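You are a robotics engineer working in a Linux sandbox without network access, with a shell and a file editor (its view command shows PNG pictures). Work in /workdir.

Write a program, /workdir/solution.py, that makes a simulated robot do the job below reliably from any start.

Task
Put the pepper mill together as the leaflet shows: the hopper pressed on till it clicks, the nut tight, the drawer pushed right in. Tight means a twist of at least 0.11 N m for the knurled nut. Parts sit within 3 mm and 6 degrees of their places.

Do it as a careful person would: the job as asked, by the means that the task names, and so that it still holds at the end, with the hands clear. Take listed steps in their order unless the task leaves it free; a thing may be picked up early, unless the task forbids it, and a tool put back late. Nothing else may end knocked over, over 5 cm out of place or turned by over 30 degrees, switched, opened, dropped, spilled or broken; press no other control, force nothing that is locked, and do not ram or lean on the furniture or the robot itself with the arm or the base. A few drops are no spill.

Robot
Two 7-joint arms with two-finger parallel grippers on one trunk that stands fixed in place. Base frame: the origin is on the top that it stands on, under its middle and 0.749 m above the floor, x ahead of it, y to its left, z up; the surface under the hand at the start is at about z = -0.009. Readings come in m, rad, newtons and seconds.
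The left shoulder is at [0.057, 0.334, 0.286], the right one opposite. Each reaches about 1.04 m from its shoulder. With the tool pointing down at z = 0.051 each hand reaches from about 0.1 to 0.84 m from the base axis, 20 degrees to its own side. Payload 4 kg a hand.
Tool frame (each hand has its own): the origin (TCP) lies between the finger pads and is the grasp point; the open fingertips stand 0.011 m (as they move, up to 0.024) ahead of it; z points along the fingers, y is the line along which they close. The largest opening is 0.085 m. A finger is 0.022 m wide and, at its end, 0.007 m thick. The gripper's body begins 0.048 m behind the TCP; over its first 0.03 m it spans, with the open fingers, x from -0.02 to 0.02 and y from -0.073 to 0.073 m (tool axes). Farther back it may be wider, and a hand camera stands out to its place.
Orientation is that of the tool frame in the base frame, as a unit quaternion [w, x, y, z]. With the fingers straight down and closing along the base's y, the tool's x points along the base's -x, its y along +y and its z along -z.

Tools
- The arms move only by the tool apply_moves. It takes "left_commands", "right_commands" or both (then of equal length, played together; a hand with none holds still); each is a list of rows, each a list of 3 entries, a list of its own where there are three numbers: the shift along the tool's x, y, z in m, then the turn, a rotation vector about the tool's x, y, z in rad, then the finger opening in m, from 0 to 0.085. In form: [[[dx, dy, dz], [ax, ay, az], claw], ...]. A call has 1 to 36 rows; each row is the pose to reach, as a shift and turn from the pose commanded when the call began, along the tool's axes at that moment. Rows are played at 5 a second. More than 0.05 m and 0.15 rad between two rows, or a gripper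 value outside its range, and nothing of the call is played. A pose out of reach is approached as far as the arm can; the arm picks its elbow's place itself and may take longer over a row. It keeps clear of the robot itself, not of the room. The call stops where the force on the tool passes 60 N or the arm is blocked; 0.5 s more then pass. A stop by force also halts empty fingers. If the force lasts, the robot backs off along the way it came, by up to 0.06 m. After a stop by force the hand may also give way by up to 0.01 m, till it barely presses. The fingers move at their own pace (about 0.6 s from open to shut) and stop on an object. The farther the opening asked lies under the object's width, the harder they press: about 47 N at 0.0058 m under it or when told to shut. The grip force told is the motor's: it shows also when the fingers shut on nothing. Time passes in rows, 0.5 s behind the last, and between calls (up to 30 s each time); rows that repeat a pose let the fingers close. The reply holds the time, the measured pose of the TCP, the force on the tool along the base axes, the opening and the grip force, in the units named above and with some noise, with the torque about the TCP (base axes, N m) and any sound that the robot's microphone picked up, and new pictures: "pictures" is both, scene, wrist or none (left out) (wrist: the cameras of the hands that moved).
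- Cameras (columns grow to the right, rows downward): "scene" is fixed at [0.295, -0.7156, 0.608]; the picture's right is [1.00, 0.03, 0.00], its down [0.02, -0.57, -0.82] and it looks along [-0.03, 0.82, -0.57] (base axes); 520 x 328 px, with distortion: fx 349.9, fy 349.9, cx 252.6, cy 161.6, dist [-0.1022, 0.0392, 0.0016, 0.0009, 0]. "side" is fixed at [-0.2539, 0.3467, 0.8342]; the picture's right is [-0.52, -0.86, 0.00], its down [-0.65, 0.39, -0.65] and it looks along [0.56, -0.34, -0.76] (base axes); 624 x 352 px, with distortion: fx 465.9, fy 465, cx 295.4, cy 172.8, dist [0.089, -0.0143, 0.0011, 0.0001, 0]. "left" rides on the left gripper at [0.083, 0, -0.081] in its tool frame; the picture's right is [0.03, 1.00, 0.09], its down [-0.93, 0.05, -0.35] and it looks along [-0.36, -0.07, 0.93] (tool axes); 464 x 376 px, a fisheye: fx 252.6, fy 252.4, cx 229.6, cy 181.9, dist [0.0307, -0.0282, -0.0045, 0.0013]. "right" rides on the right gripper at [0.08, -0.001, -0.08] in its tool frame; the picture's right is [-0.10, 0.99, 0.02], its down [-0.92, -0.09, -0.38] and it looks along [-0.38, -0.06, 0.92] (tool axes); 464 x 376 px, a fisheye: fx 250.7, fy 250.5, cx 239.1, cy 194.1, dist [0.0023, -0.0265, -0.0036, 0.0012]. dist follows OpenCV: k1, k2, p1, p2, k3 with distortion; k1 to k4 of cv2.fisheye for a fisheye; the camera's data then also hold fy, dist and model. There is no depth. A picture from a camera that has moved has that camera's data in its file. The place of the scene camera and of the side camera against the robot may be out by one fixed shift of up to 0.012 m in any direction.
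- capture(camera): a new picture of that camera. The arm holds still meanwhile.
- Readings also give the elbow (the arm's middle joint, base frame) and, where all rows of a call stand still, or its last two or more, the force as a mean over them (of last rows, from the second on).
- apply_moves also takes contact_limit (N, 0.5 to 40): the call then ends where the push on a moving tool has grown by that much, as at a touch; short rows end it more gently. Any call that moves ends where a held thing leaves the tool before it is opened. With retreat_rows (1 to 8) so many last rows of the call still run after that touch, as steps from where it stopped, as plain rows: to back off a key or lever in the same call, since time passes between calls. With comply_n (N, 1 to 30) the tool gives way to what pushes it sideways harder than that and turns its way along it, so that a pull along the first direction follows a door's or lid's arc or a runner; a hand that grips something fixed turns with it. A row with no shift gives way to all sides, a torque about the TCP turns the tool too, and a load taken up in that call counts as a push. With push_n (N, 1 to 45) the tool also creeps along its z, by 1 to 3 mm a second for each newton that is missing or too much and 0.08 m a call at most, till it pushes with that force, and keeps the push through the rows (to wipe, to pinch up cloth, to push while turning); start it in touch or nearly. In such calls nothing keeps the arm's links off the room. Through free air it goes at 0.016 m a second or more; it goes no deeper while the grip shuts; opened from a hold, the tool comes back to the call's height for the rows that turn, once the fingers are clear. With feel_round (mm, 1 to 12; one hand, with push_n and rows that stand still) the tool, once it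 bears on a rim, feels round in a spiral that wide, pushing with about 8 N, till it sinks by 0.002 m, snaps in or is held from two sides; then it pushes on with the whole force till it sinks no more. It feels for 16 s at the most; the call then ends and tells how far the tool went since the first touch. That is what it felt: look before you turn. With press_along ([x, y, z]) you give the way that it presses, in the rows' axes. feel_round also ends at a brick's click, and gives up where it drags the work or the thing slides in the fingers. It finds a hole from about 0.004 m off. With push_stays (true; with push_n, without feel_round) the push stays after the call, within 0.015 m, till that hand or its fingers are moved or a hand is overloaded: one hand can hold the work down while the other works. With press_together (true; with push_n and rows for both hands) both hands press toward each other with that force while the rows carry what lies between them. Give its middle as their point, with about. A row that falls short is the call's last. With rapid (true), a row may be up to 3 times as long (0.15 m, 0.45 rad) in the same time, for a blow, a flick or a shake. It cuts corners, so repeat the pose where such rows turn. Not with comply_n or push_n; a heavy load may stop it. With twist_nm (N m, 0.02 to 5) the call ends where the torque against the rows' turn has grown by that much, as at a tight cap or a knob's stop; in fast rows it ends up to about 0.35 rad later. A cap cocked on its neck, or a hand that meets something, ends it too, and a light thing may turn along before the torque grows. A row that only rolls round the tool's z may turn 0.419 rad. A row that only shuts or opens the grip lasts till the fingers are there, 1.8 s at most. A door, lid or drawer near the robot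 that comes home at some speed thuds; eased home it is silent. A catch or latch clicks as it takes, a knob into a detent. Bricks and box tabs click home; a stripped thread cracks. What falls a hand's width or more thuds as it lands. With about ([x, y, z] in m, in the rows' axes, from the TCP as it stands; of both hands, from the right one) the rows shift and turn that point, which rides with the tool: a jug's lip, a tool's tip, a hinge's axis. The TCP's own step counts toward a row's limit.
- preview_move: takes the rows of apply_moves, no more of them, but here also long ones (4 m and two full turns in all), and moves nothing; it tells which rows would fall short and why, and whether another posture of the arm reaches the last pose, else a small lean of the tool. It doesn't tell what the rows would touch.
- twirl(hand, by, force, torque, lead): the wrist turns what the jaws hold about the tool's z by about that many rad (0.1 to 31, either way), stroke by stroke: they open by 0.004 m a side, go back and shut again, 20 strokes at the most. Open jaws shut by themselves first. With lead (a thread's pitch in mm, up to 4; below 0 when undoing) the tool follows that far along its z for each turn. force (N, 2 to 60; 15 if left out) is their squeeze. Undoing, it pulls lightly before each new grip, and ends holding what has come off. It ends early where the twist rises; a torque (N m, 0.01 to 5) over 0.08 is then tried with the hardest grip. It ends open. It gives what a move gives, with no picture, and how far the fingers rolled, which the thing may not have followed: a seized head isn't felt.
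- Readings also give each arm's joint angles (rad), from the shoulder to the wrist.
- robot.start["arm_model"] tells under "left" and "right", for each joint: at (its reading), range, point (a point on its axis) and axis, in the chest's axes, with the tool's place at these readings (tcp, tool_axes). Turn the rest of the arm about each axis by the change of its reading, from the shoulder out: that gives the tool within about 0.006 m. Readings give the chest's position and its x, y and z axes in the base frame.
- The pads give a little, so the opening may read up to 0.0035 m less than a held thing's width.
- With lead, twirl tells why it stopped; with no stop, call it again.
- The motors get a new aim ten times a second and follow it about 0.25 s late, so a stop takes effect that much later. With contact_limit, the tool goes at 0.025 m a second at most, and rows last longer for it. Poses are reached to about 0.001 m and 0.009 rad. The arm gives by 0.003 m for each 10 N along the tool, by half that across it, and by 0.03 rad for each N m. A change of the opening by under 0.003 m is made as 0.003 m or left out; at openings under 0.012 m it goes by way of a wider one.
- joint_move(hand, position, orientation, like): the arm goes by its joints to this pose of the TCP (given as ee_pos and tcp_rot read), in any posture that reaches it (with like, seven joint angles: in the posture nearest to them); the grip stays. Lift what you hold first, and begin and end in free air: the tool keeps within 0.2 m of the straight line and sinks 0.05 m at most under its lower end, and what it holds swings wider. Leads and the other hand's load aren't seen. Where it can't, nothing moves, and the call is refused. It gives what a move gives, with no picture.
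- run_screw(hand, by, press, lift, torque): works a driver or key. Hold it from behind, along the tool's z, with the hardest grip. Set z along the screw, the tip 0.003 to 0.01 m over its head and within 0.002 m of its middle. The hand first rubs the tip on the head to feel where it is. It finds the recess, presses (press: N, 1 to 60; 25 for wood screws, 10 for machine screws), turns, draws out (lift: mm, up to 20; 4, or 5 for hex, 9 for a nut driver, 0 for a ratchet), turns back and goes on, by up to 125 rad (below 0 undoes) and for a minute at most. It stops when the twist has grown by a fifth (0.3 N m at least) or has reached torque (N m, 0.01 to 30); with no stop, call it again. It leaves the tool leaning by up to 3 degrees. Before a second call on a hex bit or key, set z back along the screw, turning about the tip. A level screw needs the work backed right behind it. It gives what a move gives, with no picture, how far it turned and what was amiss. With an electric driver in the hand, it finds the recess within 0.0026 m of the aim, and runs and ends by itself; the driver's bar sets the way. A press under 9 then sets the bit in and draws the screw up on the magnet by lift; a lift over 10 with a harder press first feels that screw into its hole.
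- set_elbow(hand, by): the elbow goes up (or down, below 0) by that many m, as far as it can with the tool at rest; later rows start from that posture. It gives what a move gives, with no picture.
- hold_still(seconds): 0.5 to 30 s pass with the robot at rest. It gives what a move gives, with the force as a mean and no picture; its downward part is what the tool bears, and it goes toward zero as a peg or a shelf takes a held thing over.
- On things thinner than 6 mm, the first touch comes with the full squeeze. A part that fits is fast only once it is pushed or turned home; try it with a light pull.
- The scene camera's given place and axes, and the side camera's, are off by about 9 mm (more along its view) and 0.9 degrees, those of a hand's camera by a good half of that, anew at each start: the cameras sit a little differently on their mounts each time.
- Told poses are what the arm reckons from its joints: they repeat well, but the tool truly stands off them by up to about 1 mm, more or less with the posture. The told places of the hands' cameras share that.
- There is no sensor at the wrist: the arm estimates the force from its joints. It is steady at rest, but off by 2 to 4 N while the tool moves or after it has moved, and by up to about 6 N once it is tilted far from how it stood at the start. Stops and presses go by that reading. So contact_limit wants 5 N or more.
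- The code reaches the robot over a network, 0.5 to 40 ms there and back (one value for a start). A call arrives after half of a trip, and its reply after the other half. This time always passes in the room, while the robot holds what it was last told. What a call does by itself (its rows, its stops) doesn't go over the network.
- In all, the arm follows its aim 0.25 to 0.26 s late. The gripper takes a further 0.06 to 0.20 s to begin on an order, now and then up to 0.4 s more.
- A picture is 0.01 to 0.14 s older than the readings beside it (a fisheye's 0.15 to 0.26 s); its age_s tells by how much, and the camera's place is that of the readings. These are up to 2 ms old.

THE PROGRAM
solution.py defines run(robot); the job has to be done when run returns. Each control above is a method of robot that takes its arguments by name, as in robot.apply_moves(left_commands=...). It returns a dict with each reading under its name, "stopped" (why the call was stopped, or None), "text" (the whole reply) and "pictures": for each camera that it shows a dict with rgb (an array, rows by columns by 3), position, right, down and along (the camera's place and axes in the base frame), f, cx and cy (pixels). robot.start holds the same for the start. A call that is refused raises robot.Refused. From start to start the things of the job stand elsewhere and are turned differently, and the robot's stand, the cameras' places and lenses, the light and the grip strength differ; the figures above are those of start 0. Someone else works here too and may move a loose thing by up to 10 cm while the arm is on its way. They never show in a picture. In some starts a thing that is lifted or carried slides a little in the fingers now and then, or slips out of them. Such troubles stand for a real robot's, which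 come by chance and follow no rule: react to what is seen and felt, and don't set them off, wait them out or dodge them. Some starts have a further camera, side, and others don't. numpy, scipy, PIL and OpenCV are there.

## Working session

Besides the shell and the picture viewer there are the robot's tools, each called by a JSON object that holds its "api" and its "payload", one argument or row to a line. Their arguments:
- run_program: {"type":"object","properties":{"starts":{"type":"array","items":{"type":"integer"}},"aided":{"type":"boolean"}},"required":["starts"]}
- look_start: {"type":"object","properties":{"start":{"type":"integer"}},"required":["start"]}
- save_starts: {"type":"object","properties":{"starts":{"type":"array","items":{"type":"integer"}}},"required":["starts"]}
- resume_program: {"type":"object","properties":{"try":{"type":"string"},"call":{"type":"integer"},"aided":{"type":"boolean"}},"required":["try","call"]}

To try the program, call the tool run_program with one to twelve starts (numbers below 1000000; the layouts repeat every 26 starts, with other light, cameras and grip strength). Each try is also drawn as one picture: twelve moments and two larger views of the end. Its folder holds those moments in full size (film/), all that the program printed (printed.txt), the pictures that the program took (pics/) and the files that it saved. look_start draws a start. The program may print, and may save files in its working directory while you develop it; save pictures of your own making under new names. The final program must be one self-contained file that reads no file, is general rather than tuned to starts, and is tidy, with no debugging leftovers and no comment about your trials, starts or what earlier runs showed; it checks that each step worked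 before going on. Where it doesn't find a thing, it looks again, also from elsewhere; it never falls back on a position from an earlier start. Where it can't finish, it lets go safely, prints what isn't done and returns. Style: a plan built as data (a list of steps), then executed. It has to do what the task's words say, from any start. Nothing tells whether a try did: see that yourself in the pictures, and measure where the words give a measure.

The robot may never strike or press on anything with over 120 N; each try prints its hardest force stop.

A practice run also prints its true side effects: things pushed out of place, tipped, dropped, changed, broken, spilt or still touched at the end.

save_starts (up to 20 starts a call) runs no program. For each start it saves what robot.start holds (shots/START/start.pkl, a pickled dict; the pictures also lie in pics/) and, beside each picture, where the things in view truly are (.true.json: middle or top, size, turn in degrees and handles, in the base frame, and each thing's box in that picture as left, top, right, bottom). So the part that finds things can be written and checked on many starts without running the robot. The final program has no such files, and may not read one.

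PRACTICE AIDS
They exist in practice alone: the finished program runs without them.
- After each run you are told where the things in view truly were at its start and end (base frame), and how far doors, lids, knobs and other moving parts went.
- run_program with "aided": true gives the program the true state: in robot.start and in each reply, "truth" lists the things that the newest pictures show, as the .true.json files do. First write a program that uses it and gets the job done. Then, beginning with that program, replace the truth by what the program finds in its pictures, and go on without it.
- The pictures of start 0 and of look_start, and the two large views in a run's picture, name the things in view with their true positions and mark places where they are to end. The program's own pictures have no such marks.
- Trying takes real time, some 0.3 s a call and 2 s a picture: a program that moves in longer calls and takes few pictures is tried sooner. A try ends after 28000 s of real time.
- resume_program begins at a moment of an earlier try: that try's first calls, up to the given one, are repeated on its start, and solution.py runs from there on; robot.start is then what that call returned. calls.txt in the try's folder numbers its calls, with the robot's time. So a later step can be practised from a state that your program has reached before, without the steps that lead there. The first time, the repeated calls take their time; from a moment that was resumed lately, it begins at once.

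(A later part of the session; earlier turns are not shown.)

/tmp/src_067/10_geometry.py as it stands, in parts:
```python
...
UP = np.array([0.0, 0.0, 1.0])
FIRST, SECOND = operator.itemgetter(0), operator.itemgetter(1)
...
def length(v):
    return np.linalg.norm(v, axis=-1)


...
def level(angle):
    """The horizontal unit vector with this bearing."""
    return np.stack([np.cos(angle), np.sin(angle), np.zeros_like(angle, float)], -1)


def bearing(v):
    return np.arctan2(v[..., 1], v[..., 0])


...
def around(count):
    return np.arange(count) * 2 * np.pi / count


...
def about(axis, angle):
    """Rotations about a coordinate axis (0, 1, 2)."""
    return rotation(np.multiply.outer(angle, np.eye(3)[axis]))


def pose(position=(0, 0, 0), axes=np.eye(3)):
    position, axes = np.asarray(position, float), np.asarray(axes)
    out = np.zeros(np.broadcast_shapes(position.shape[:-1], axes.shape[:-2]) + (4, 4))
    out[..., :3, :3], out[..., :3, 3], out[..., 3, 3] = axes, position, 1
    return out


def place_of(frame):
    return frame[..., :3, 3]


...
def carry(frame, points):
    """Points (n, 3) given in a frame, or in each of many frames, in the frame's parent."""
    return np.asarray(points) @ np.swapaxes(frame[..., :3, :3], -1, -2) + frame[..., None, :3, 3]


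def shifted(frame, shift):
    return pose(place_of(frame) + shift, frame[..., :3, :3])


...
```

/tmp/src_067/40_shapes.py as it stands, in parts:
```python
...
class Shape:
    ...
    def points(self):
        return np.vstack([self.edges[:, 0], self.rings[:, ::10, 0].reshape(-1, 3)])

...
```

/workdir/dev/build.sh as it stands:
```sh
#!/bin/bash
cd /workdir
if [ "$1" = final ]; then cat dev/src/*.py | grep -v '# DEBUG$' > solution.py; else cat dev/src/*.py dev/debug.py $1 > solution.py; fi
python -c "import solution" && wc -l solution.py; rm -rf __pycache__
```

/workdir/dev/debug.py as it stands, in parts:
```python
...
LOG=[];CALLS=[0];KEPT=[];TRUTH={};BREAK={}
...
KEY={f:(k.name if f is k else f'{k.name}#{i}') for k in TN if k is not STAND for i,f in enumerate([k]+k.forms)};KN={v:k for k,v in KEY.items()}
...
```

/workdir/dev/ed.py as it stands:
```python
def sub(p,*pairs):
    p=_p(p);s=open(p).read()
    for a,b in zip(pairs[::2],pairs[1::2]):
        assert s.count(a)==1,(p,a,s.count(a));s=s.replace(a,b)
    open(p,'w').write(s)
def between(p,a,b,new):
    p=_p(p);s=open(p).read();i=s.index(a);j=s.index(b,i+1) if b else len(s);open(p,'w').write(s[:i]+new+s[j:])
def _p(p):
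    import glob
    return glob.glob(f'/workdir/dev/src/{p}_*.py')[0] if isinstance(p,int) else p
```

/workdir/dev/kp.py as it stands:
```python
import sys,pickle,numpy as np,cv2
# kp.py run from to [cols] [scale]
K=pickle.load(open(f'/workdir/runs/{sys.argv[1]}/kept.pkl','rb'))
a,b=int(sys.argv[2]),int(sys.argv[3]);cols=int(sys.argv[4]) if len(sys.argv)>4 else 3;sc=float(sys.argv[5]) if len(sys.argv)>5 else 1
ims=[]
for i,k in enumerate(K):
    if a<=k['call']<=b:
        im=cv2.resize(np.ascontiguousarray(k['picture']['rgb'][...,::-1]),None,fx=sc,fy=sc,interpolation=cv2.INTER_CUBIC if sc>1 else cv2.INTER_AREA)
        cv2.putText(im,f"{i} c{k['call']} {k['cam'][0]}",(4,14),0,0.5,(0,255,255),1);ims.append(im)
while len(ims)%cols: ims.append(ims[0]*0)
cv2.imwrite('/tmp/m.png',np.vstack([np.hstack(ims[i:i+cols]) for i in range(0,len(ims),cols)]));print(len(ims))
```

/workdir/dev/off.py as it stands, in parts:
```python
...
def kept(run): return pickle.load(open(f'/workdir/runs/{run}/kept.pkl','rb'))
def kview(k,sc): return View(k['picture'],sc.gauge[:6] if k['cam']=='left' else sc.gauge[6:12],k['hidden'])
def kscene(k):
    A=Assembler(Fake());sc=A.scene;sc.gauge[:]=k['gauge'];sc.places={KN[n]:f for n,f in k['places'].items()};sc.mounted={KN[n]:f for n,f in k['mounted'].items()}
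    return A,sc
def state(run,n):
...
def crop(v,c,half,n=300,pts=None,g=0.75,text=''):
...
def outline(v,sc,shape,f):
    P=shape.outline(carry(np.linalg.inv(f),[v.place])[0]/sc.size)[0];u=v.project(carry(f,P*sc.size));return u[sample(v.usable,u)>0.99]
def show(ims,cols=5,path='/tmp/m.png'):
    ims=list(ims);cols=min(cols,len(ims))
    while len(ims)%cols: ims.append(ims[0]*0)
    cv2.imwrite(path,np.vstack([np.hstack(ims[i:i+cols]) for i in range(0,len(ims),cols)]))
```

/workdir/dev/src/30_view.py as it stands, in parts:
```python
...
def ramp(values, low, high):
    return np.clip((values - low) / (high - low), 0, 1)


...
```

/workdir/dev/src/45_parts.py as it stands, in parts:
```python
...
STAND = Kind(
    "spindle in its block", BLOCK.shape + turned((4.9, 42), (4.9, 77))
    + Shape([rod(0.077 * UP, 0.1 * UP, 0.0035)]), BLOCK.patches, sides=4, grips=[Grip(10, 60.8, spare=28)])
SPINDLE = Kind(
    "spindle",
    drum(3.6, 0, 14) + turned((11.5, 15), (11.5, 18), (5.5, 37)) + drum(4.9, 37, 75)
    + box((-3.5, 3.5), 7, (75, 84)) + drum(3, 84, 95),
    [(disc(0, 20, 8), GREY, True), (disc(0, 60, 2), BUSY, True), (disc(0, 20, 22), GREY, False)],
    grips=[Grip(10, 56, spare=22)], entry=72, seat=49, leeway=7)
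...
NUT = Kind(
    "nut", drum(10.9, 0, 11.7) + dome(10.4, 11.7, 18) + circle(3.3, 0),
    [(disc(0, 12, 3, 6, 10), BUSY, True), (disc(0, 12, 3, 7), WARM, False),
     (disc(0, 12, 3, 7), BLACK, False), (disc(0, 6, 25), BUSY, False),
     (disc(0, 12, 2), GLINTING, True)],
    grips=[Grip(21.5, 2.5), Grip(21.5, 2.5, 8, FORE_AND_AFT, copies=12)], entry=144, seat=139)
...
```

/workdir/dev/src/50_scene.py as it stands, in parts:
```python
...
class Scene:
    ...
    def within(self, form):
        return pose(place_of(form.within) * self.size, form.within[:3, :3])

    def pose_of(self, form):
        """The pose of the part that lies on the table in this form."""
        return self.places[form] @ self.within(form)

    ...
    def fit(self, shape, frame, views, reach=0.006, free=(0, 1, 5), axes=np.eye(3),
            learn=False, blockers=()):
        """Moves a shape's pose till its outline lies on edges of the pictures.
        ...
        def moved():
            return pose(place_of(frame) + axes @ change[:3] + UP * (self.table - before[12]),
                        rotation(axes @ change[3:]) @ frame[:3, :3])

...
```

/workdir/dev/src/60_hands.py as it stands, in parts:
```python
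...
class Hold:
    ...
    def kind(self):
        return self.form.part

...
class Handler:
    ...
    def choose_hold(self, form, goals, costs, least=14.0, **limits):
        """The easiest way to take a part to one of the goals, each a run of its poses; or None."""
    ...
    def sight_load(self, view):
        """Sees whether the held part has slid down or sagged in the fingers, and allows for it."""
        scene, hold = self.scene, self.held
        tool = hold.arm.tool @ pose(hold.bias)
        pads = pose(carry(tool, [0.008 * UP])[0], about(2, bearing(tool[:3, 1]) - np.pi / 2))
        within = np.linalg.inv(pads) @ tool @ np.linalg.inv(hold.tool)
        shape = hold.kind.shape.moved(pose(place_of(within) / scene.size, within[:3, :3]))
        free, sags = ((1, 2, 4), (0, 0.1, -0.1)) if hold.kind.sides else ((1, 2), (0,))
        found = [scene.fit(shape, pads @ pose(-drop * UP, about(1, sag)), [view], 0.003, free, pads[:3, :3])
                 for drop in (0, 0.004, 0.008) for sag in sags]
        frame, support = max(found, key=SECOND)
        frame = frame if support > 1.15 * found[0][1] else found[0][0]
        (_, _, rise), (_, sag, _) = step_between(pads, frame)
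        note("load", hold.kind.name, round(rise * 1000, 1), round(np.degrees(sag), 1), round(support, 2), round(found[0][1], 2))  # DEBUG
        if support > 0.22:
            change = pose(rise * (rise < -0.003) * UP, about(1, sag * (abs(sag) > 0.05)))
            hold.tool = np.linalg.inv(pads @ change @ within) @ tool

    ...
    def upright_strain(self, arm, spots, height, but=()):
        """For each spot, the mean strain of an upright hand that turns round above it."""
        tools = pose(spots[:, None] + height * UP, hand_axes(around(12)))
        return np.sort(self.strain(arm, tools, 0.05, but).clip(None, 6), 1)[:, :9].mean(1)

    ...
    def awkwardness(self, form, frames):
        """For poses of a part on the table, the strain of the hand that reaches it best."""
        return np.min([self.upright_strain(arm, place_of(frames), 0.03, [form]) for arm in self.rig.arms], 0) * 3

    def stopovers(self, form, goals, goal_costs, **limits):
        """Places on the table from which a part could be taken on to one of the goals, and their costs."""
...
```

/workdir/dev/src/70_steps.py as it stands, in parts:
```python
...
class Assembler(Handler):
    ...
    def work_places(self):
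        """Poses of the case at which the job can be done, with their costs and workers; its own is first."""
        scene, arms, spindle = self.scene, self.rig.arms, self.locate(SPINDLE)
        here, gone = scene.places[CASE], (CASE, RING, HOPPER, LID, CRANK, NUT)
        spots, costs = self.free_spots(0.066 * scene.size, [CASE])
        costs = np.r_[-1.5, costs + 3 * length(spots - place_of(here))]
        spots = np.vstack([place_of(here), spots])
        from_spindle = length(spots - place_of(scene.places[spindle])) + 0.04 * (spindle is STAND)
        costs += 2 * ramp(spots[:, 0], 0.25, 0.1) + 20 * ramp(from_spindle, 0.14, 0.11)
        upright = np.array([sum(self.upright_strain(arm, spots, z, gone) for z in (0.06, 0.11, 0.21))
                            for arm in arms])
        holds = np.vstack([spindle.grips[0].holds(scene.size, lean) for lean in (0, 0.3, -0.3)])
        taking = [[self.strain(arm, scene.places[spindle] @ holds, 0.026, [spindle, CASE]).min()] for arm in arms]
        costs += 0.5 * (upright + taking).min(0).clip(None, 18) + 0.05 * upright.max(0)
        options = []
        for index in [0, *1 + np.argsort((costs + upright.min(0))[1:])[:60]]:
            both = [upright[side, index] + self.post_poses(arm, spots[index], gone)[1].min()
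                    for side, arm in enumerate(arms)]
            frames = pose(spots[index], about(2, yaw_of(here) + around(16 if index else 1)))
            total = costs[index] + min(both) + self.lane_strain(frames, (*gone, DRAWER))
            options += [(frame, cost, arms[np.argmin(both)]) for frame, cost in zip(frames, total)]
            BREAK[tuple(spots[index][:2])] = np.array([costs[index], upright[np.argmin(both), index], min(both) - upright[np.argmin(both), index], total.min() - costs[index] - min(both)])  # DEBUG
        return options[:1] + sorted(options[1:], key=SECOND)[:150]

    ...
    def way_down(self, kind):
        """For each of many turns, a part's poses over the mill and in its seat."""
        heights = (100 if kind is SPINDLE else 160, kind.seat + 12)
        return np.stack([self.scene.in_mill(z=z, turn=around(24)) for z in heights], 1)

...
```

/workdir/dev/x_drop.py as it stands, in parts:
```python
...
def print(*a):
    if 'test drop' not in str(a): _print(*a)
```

```bash
cd /workdir; cat > /tmp/a.py <<'E'
exec(open('/workdir/dev/off.py').read())
ims=[]
for run,hi in (('069_start106',310),('069_start105',999)):
    K=kept(run);i=[n for n,k in enumerate(K) if k['held'] and k['held'][0]=='spindle' and k['call']<hi]
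    idx=[i[0]-2,i[0]-1]+i[:6]
    for n in idx:
        k=K[n];A,sc=kscene(k);v=kview(k,sc)
        f=k['tool']@np.linalg.inv(k['held'][1]) if k['held'] else sc.pose_of(STAND)
        ims.append(crop(v,place_of(f)+0.05*UP,0.05,330,[(outline(v,sc,SPINDLE.shape,f)[::3],(0,255,0))],text=f"{run} c{k['call']}"))
show(ims,4)
E
python /tmp/a.py 2>&1 | cut -c1-230; grep -E "load spindle" runs/069_start106/log.txt | awk '{printf "%s ",$4}'; echo; for r in runs/05[378]_* runs/06[79]_*; do echo -n "${r#runs/0??_start}: $(grep -A1 'grip spindle' $r/log.txt | grep bias | head -1 | cut -d[ -f3 | tr -d ']' | awk '{printf "b%.1f,%.1f",$1,$2}') $(grep 'load spindle' $r/log.txt | head -2 | awk '{printf "%s ",$4}')| "; done
```

```text
-3.3 -4.7 3.0 -1.9 5.9 5.8 -1.6 4.8 0.9 4.6 0.8 4.4 -4.1 -2.5 6.5 2.0 3.7 -2.3 -0.0 -2.4 2.0 3.0 4.5 -1.6 1.9 -1.3 6.0 4.0 5.3 5.2 -0.5 -2.3 3.1 2.3 4.4 4.0 -2.8 -2.6 4.6 1.6 4.5 5.6 -3.8 -2.7 6.3 4.2 -9.1 -8.9 
64: b-1.5,-0.3 0.8 1.3 | 65: b-1.5,0.6 2.4 2.5 | 66: b-1.5,0.1 0.3 0.5 | 67: b-1.0,0.3 0.4 0.8 | 68: b-1.5,-0.2 1.2 0.7 | 69:  | 70: b-1.4,0.5 -0.4 -1.5 | 71: b-1.1,0.1 -0.6 -0.3 | 72: b-1.3,0.0 0.2 2.9 | 73: b-1.5,-0.2 1.8 2.0 | 74: b-0.7,0.1 -14.2 0.6 | 75: b-1.5,0.1 1.0 0.4 | 76: b-1.0,-0.6 0.5 -0.0 | 77: b-1.5,0.3 0.4 -1.0 | 78: b-1.1,-0.5 1.0 0.2 | 79: b-1.5,0.1 0.4 0.8 | 80: b-1.3,0.1 1.3 -1.8 | 81: b-1.5,0.1 -0.5 0.5 | 82: b-1.5,0.6 0.4 0.5 | 83: b-1.5,0.2 1.8 1.3 | 84: b-0.9,-0.3 -3.0 -2.7 | 85: b-1.5,-0.4 0.8 1.6 | 86: b-1.5,0.2 -0.1 -0.2 | 87: b-1.5,0.4 0.8 1.3 | 88: b-1.5,-0.0 1.2 -0.8 | 89: b-1.5,0.2 0.3 -0.9 | 90: b-1.5,-0.8 0.2 0.8 | 91: b-1.5,0.2 1.3 1.0 | 92: b1.1,-0.5 -0.9 0.5 | 93: b-0.1,0.8 1.9 -1.0 | 94: b-1.5,0.1 0.1 -0.5 | 95: b-1.5,-0.3 0.3 -0.1 | 96: b0.7,-0.9 3.8 1.9 | 97: b-1.5,0.2 -8.2 -19.2 | 98: b-1.5,0.3 0.5 0.7 | 99: b-1.5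,-0.2 0.5 0.1 | 100: b-1.1,0.3 -0.8 0.6 | 101: b-0.4,1.3 0.8 0.5 | 102: b-1.5,-0.0 -14.0 -5.0 | 103: b-1.5,0.0 -0.2 0.0 | 104: b-1.5,-0.0 -0.7 -0.4 | 105: b-1.4,0.3 1.1 1.0 | 106: b-1.5,-0.0 -3.3 -4.7 | 107: b-1.4,-0.5 0.2 0.3 | 108: b-1.5,-0.3 -0.4 0.3 | 109: b-1.5,-0.0 1.7 1.0 | 
```

View /tmp/m.png

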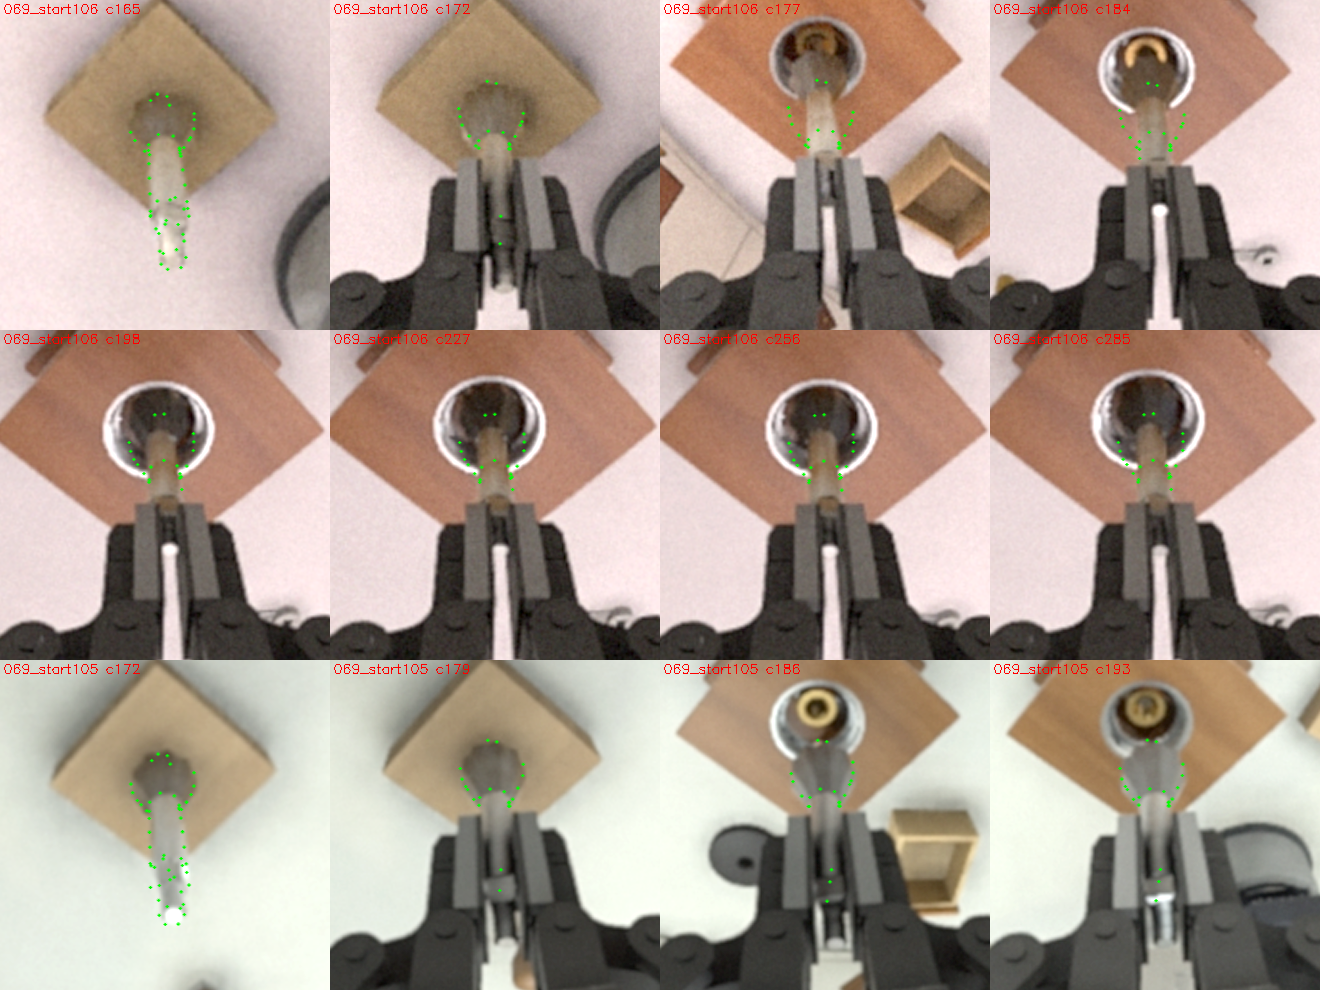

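```bash
cd /workdir && cat > /tmp/a.py <<'E'
exec(open('/workdir/dev/off.py').read())
import os
for p in sorted(glob.glob('/workdir/runs/05[378]_*')+glob.glob('/workdir/runs/06[79]_*')):
    run=os.path.basename(p);ks=[k for k in kept(run) if k['held'] and k['held'][0]=='spindle']
    if not ks: continue
    H=ks[0]['held'][1];out=[]
    for k in ks[:8 if run.endswith('106') else 2]:
        A,sc=kscene(k);v=kview(k,sc)
        tool=k['tool']@pose((-0.0012,0,0))
        pads=pose(carry(tool,[0.008*UP])[0],about(2,bearing(tool[:3,1])-np.pi/2));within=np.linalg.inv(pads)@tool@np.linalg.inv(H)
        shape=SPINDLE.shape.moved(pose(place_of(within)/sc.size,within[:3,:3]))
        found=[sc.fit(shape,pads@pose(-d*UP),[v],0.003,(1,2),pads[:3,:3]) for d in np.arange(0,0.033,0.004)]
        f,s=max(found,key=SECOND)
        out.append(f"{(f-pads)[2,3]*1000:.0f}({s:.2f}/{found[0][1]:.2f})")
    print(run[9:],*out,end=' | ')
E
python /tmp/a.py 2>&1 | cut -c1-3000
```

```text
64 1(0.42/0.42) 2(0.34/0.34) | 65 3(0.32/0.32) 3(0.37/0.37) | 66 0(0.31/0.31) 1(0.35/0.34) | 67 0(0.40/0.40) 1(0.31/0.30) | 68 2(0.41/0.41) 1(0.38/0.37) | 70 -0(0.38/0.38) -3(0.32/0.31) | 71 -1(0.37/0.37) -0(0.40/0.39) | 72 0(0.36/0.36) 3(0.32/0.32) | 73 1(0.41/0.41) 1(0.40/0.40) | 74 -15(0.30/0.20) -14(0.38/0.25) | 75 1(0.44/0.44) 1(0.41/0.41) | 76 0(0.37/0.37) -0(0.41/0.41) | 77 1(0.42/0.42) -1(0.38/0.38) | 78 1(0.30/0.30) 0(0.41/0.41) | 79 1(0.34/0.34) 1(0.35/0.34) | 80 1(0.31/0.31) -2(0.34/0.34) | 81 -0(0.35/0.34) 1(0.33/0.33) | 82 1(0.38/0.38) 1(0.42/0.42) | 83 1(0.44/0.44) 1(0.46/0.46) | 84 -3(0.34/0.33) -3(0.39/0.39) | 85 1(0.37/0.37) 2(0.40/0.40) | 86 0(0.33/0.33) 0(0.36/0.36) | 87 1(0.37/0.37) 2(0.36/0.36) | 88 2(0.39/0.39) -0(0.40/0.40) | 89 1(0.37/0.37) -1(0.37/0.36) | 90 1(0.41/0.40) 1(0.33/0.33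) | 91 2(0.34/0.33) 1(0.38/0.38) | 92 -1(0.37/0.37) -3(0.31/0.27) | 93 -0(0.30/0.30) -3(0.23/0.23) | 94 0(0.38/0.38) -0(0.37/0.37) | 95 1(0.37/0.37) 0(0.42/0.41) | 96 1(0.31/0.31) -0(0.30/0.30) | 97 -28(0.31/0.11) -27(0.37/0.18) | 98 1(0.34/0.34) 1(0.41/0.41) | 99 0(0.33/0.33) -0(0.44/0.44) | 100 -1(0.23/0.23) 0(0.35/0.35) | 101 -0(0.41/0.41) -1(0.38/0.38) | 102 -14(0.47/0.22) -16(0.42/0.17) | 103 0(0.32/0.31) 0(0.36/0.36) | 104 -0(0.40/0.39) 0(0.44/0.44) | 105 1(0.29/0.28) 1(0.30/0.30) | 106 -29(0.37/0.29) -29(0.32/0.19) -30(0.39/0.17) -30(0.33/0.16) -30(0.31/0.15) -10(0.26/0.25) -19(0.35/0.28) -36(0.29/0.23) | 107 1(0.39/0.39) 1(0.36/0.36) | 108 -0(0.34/0.34) 1(0.40/0.40) | 109 1(0.41/0.41) 0(0.46/0.46) | 
```

```bash
cd /workdir && python - <<'E'
exec(open('dev/ed.py').read())
sub(60,'''        found = [scene.fit(shape, pads @ pose(-drop * UP, about(1, sag)), [view], 0.003, free, pads[:3, :3])
                 for drop in (0, 0.004, 0.008) for sag in sags]
''','''        drops = np.arange(0, max(0.009, np.ptp(hold.kind.shape.points[:, 2]) / 3), 0.004)
        found = [scene.fit(shape, pads @ pose(-drop * UP, about(1, sag)), [view], 0.003, free, pads[:3, :3])
                 for drop in drops for sag in sags]
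''')
E
cat > /tmp/a.py <<'E'
exec(open('/workdir/dev/off.py').read())
run='069_start107'
for st in (4,11):
    A,sc=state(run,st)
    print(st,{KEY[k]:(f[:2,3].round(3).tolist()) for k,f in sc.places.items()})
    lim=dict(grips=NUT.grips[:1],leans=[0.0]);g=(A.way_down(NUT)[::2],0.0);P=sc.places[NUT]
    for d in [np.zeros(3),*0.003*level(around(4))]:
        sc.places[NUT]=shifted(P,d);h=A.choose_hold(NUT,*A.stopovers(NUT,*g,**lim),least=33);print(LOG[-1])
print([(k['call'],k['places']['nut'][:2,3].round(3).tolist()) for k in kept(run) if 520<k['call']<900 and 'nut' in k['places']][::4])
E
python /tmp/a.py 2>&1 | cut -c1-900; grep "places" runs/069_start107/log.txt | cut -c1-200; python dev/kp.py 069_start107 800 895 4 0.7
```

```text
4 {'lid': [0.377, -0.101], 'drawer': [0.187, 0.026], 'spindle#2': [0.186, -0.241], 'hopper': [0.058, 0.149], 'crank': [0.319, -0.315], 'burr ring': [0.359, 0.121], 'nut': [0.078, -0.06], 'case': [0.182, -0.096]}
[0] hold nut ('left', 0.6, 21.5, 0.0) 11.16
[0] hold nut ('left', 0.15, 21.5, 0.0) 8.58
[0] hold nut None 33
[0] hold nut ('left', 0.45, 21.5, 0.0) 8.19
[0] hold nut None 33
11 {'drawer': [0.187, 0.026], 'nut': [0.078, -0.06], 'case': [0.182, -0.096], 'spindle block': [0.185, -0.24]}
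[0] hold nut ('left', 0.6, 21.5, 0.0) 11.16
[0] hold nut None 33
[0] hold nut None 33
[0] hold nut ('left', 0.6, 21.5, 0.0) 11.03
[0] hold nut None 33
[(521, [0.078, -0.06]), (544, [0.079, -0.06]), (572, [0.1, -0.038]), (601, [0.097, -0.042]), (663, [0.092, -0.068]), (682, [0.092, -0.068]), (718, [0.119, -0.041]), (737, [0.119, -0.041]), (773, [0.135, -0.021]), (790, [0.135, -0.021]), (828, [0.132, -0.028]), (857, [0.131, -0.026]), (886, [0.132, -0.028])]
[134] places [(array([ 0.18, -0.1 ]), 0.24, -0.5, 'left'), (array([ 0.25, -0.1 ]), 1.03, 1.3, 'left')]
16
```

View /tmp/m.png

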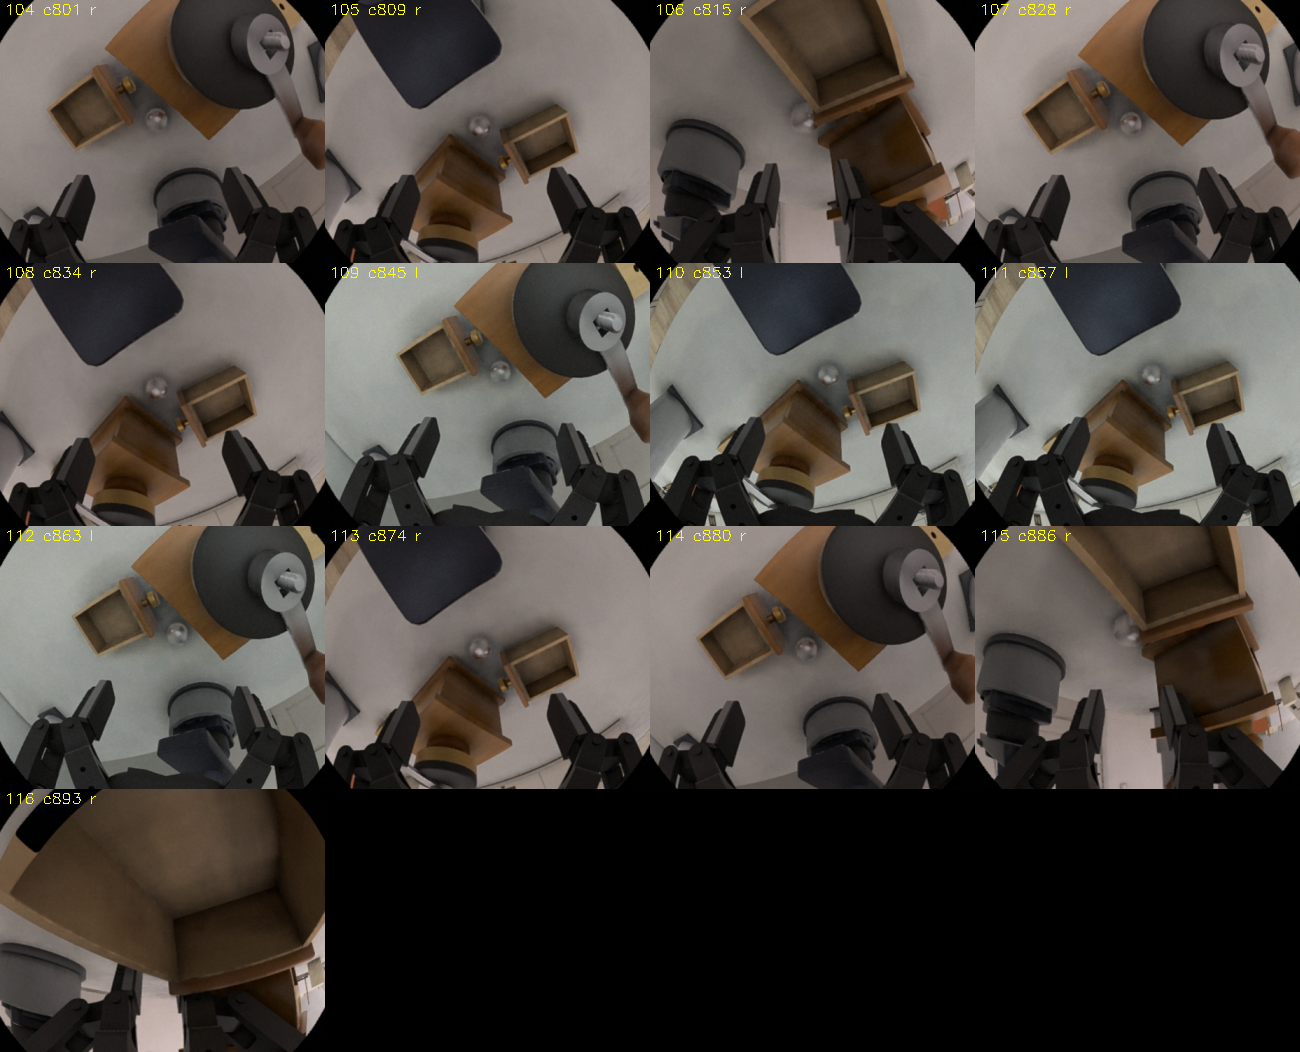

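```bash
cd /workdir && python - <<'E'
exec(open('dev/ed.py').read())
sub(70,'''        upright = np.array([sum(self.upright_strain(arm, spots, z, gone) for z in (0.06, 0.11, 0.21))
''','''        for form in filter(scene.places.__contains__, gone[1:]):  # a part that is hard to reach needs room
            frame = scene.places[form]
            costs += ramp(length(spots - place_of(frame)), 0.16, 0.11) * self.awkwardness(form, frame[None]) / 3
        upright = np.array([sum(self.upright_strain(arm, spots, z, gone) for z in (0.06, 0.11, 0.21))
''')
sub(70,'''        for form in filter(scene.places.__contains__, gone[1:]):  # a part that is hard to reach needs room
            frame = scene.places[form]
            costs += ramp(length(spots - place_of(frame)), 0.16, 0.11) * self.awkwardness(form, frame[None]) / 3
''','''        for form, frame in scene.places.items():  # a part that is hard to reach needs room round it
            if form in gone[1:]:
                nearness = ramp(length(spots - place_of(frame)), 0.16, 0.11)
                costs += nearness * self.awkwardness(form, frame[None]) / 3
''')
E
cat > /tmp/a.py <<'E'
exec(open('/workdir/dev/off.py').read())
import os,re
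for p in sorted(glob.glob('/workdir/runs/058_*')+glob.glob('/workdir/runs/06[79]_*')):
    run=os.path.basename(p);A,sc=state(run,4);o=A.work_places()
    old=[l for l in open(p+'/log.txt') if ' places ' in l][-1]
    print(run[9:],re.findall(r"(-?[\d.]+), '",old),[round(x[1],1) for x in o[:2]],end=' | ')
E
python /tmp/a.py 2>&1 | cut -c1-2000
```

```text
80 ['-1.41', '0.09'] [-1.4, 0.1] | 81 ['-1.47', '1.13'] [-1.2, 1.4] | 82 ['-1.1', '0.49'] [-1.1, 0.5] | 83 ['-1.12', '1.44'] [-1.1, 1.5] | 84 ['-0.23', '0.43'] [-0.2, 0.4] | 85 ['-1.25', '0.75'] [-1.3, 0.7] | 86 ['0.6', '2.08'] [0.7, 2.1] | 87 ['-1.23', '0.22'] [-0.9, 0.5] | 88 ['-1.13', '0.37'] [-0.7, 0.7] | 89 ['-1.02', '0.77'] [-1.0, 0.8] | 90 ['0.9', '1.31'] [1.0, 1.3] | 91 ['-1.42', '1.33'] [0.8, 3.2] | 92 ['-1.38', '0.12'] [-1.4, 0.1] | 93 ['-1.1', '0.86'] [1.6, 2.0] | 94 ['-1.43', '0.57'] [-1.3, 0.7] | 95 ['-1.5', '0.01'] [-1.5, 0.0] | 96 ['-1.21', '1.76'] [0.8, 3.8] | 97 ['-1.22', '0.3'] [-1.2, 0.3] | 98 ['-1.5', '0.05'] [-1.5, 0.1] | 99 ['-0.8', '0.93'] [-0.8, 1.0] | 100 ['-1.02', '0.28'] [2.2, 0.3] | 101 ['-1.21', '1.01'] [-1.2, 1.0] | 102 ['-1.12', '1.53'] [1.2, 2.4] | 103 ['-0.75', '0.76'] [-0.8, 0.8] | 104 ['-1.02', '0.69'] [-1.0, 0.7] | 105 ['-0.41', '1.36'] [0.1, 1.7] | 106 ['-1.42', '0.09'] [-1.4, 0.1] | 107 ['-0.5', '1.3'] [5.5, 1.3] | 108 ['-1.11', '0.49'] [-1.1, 0.5] | 109 ['-1.15', '1.59'] [-0.9, 1.6] | 
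```

```bash
cd /workdir && dev/build.sh
```

```text
2472 solution.py
```

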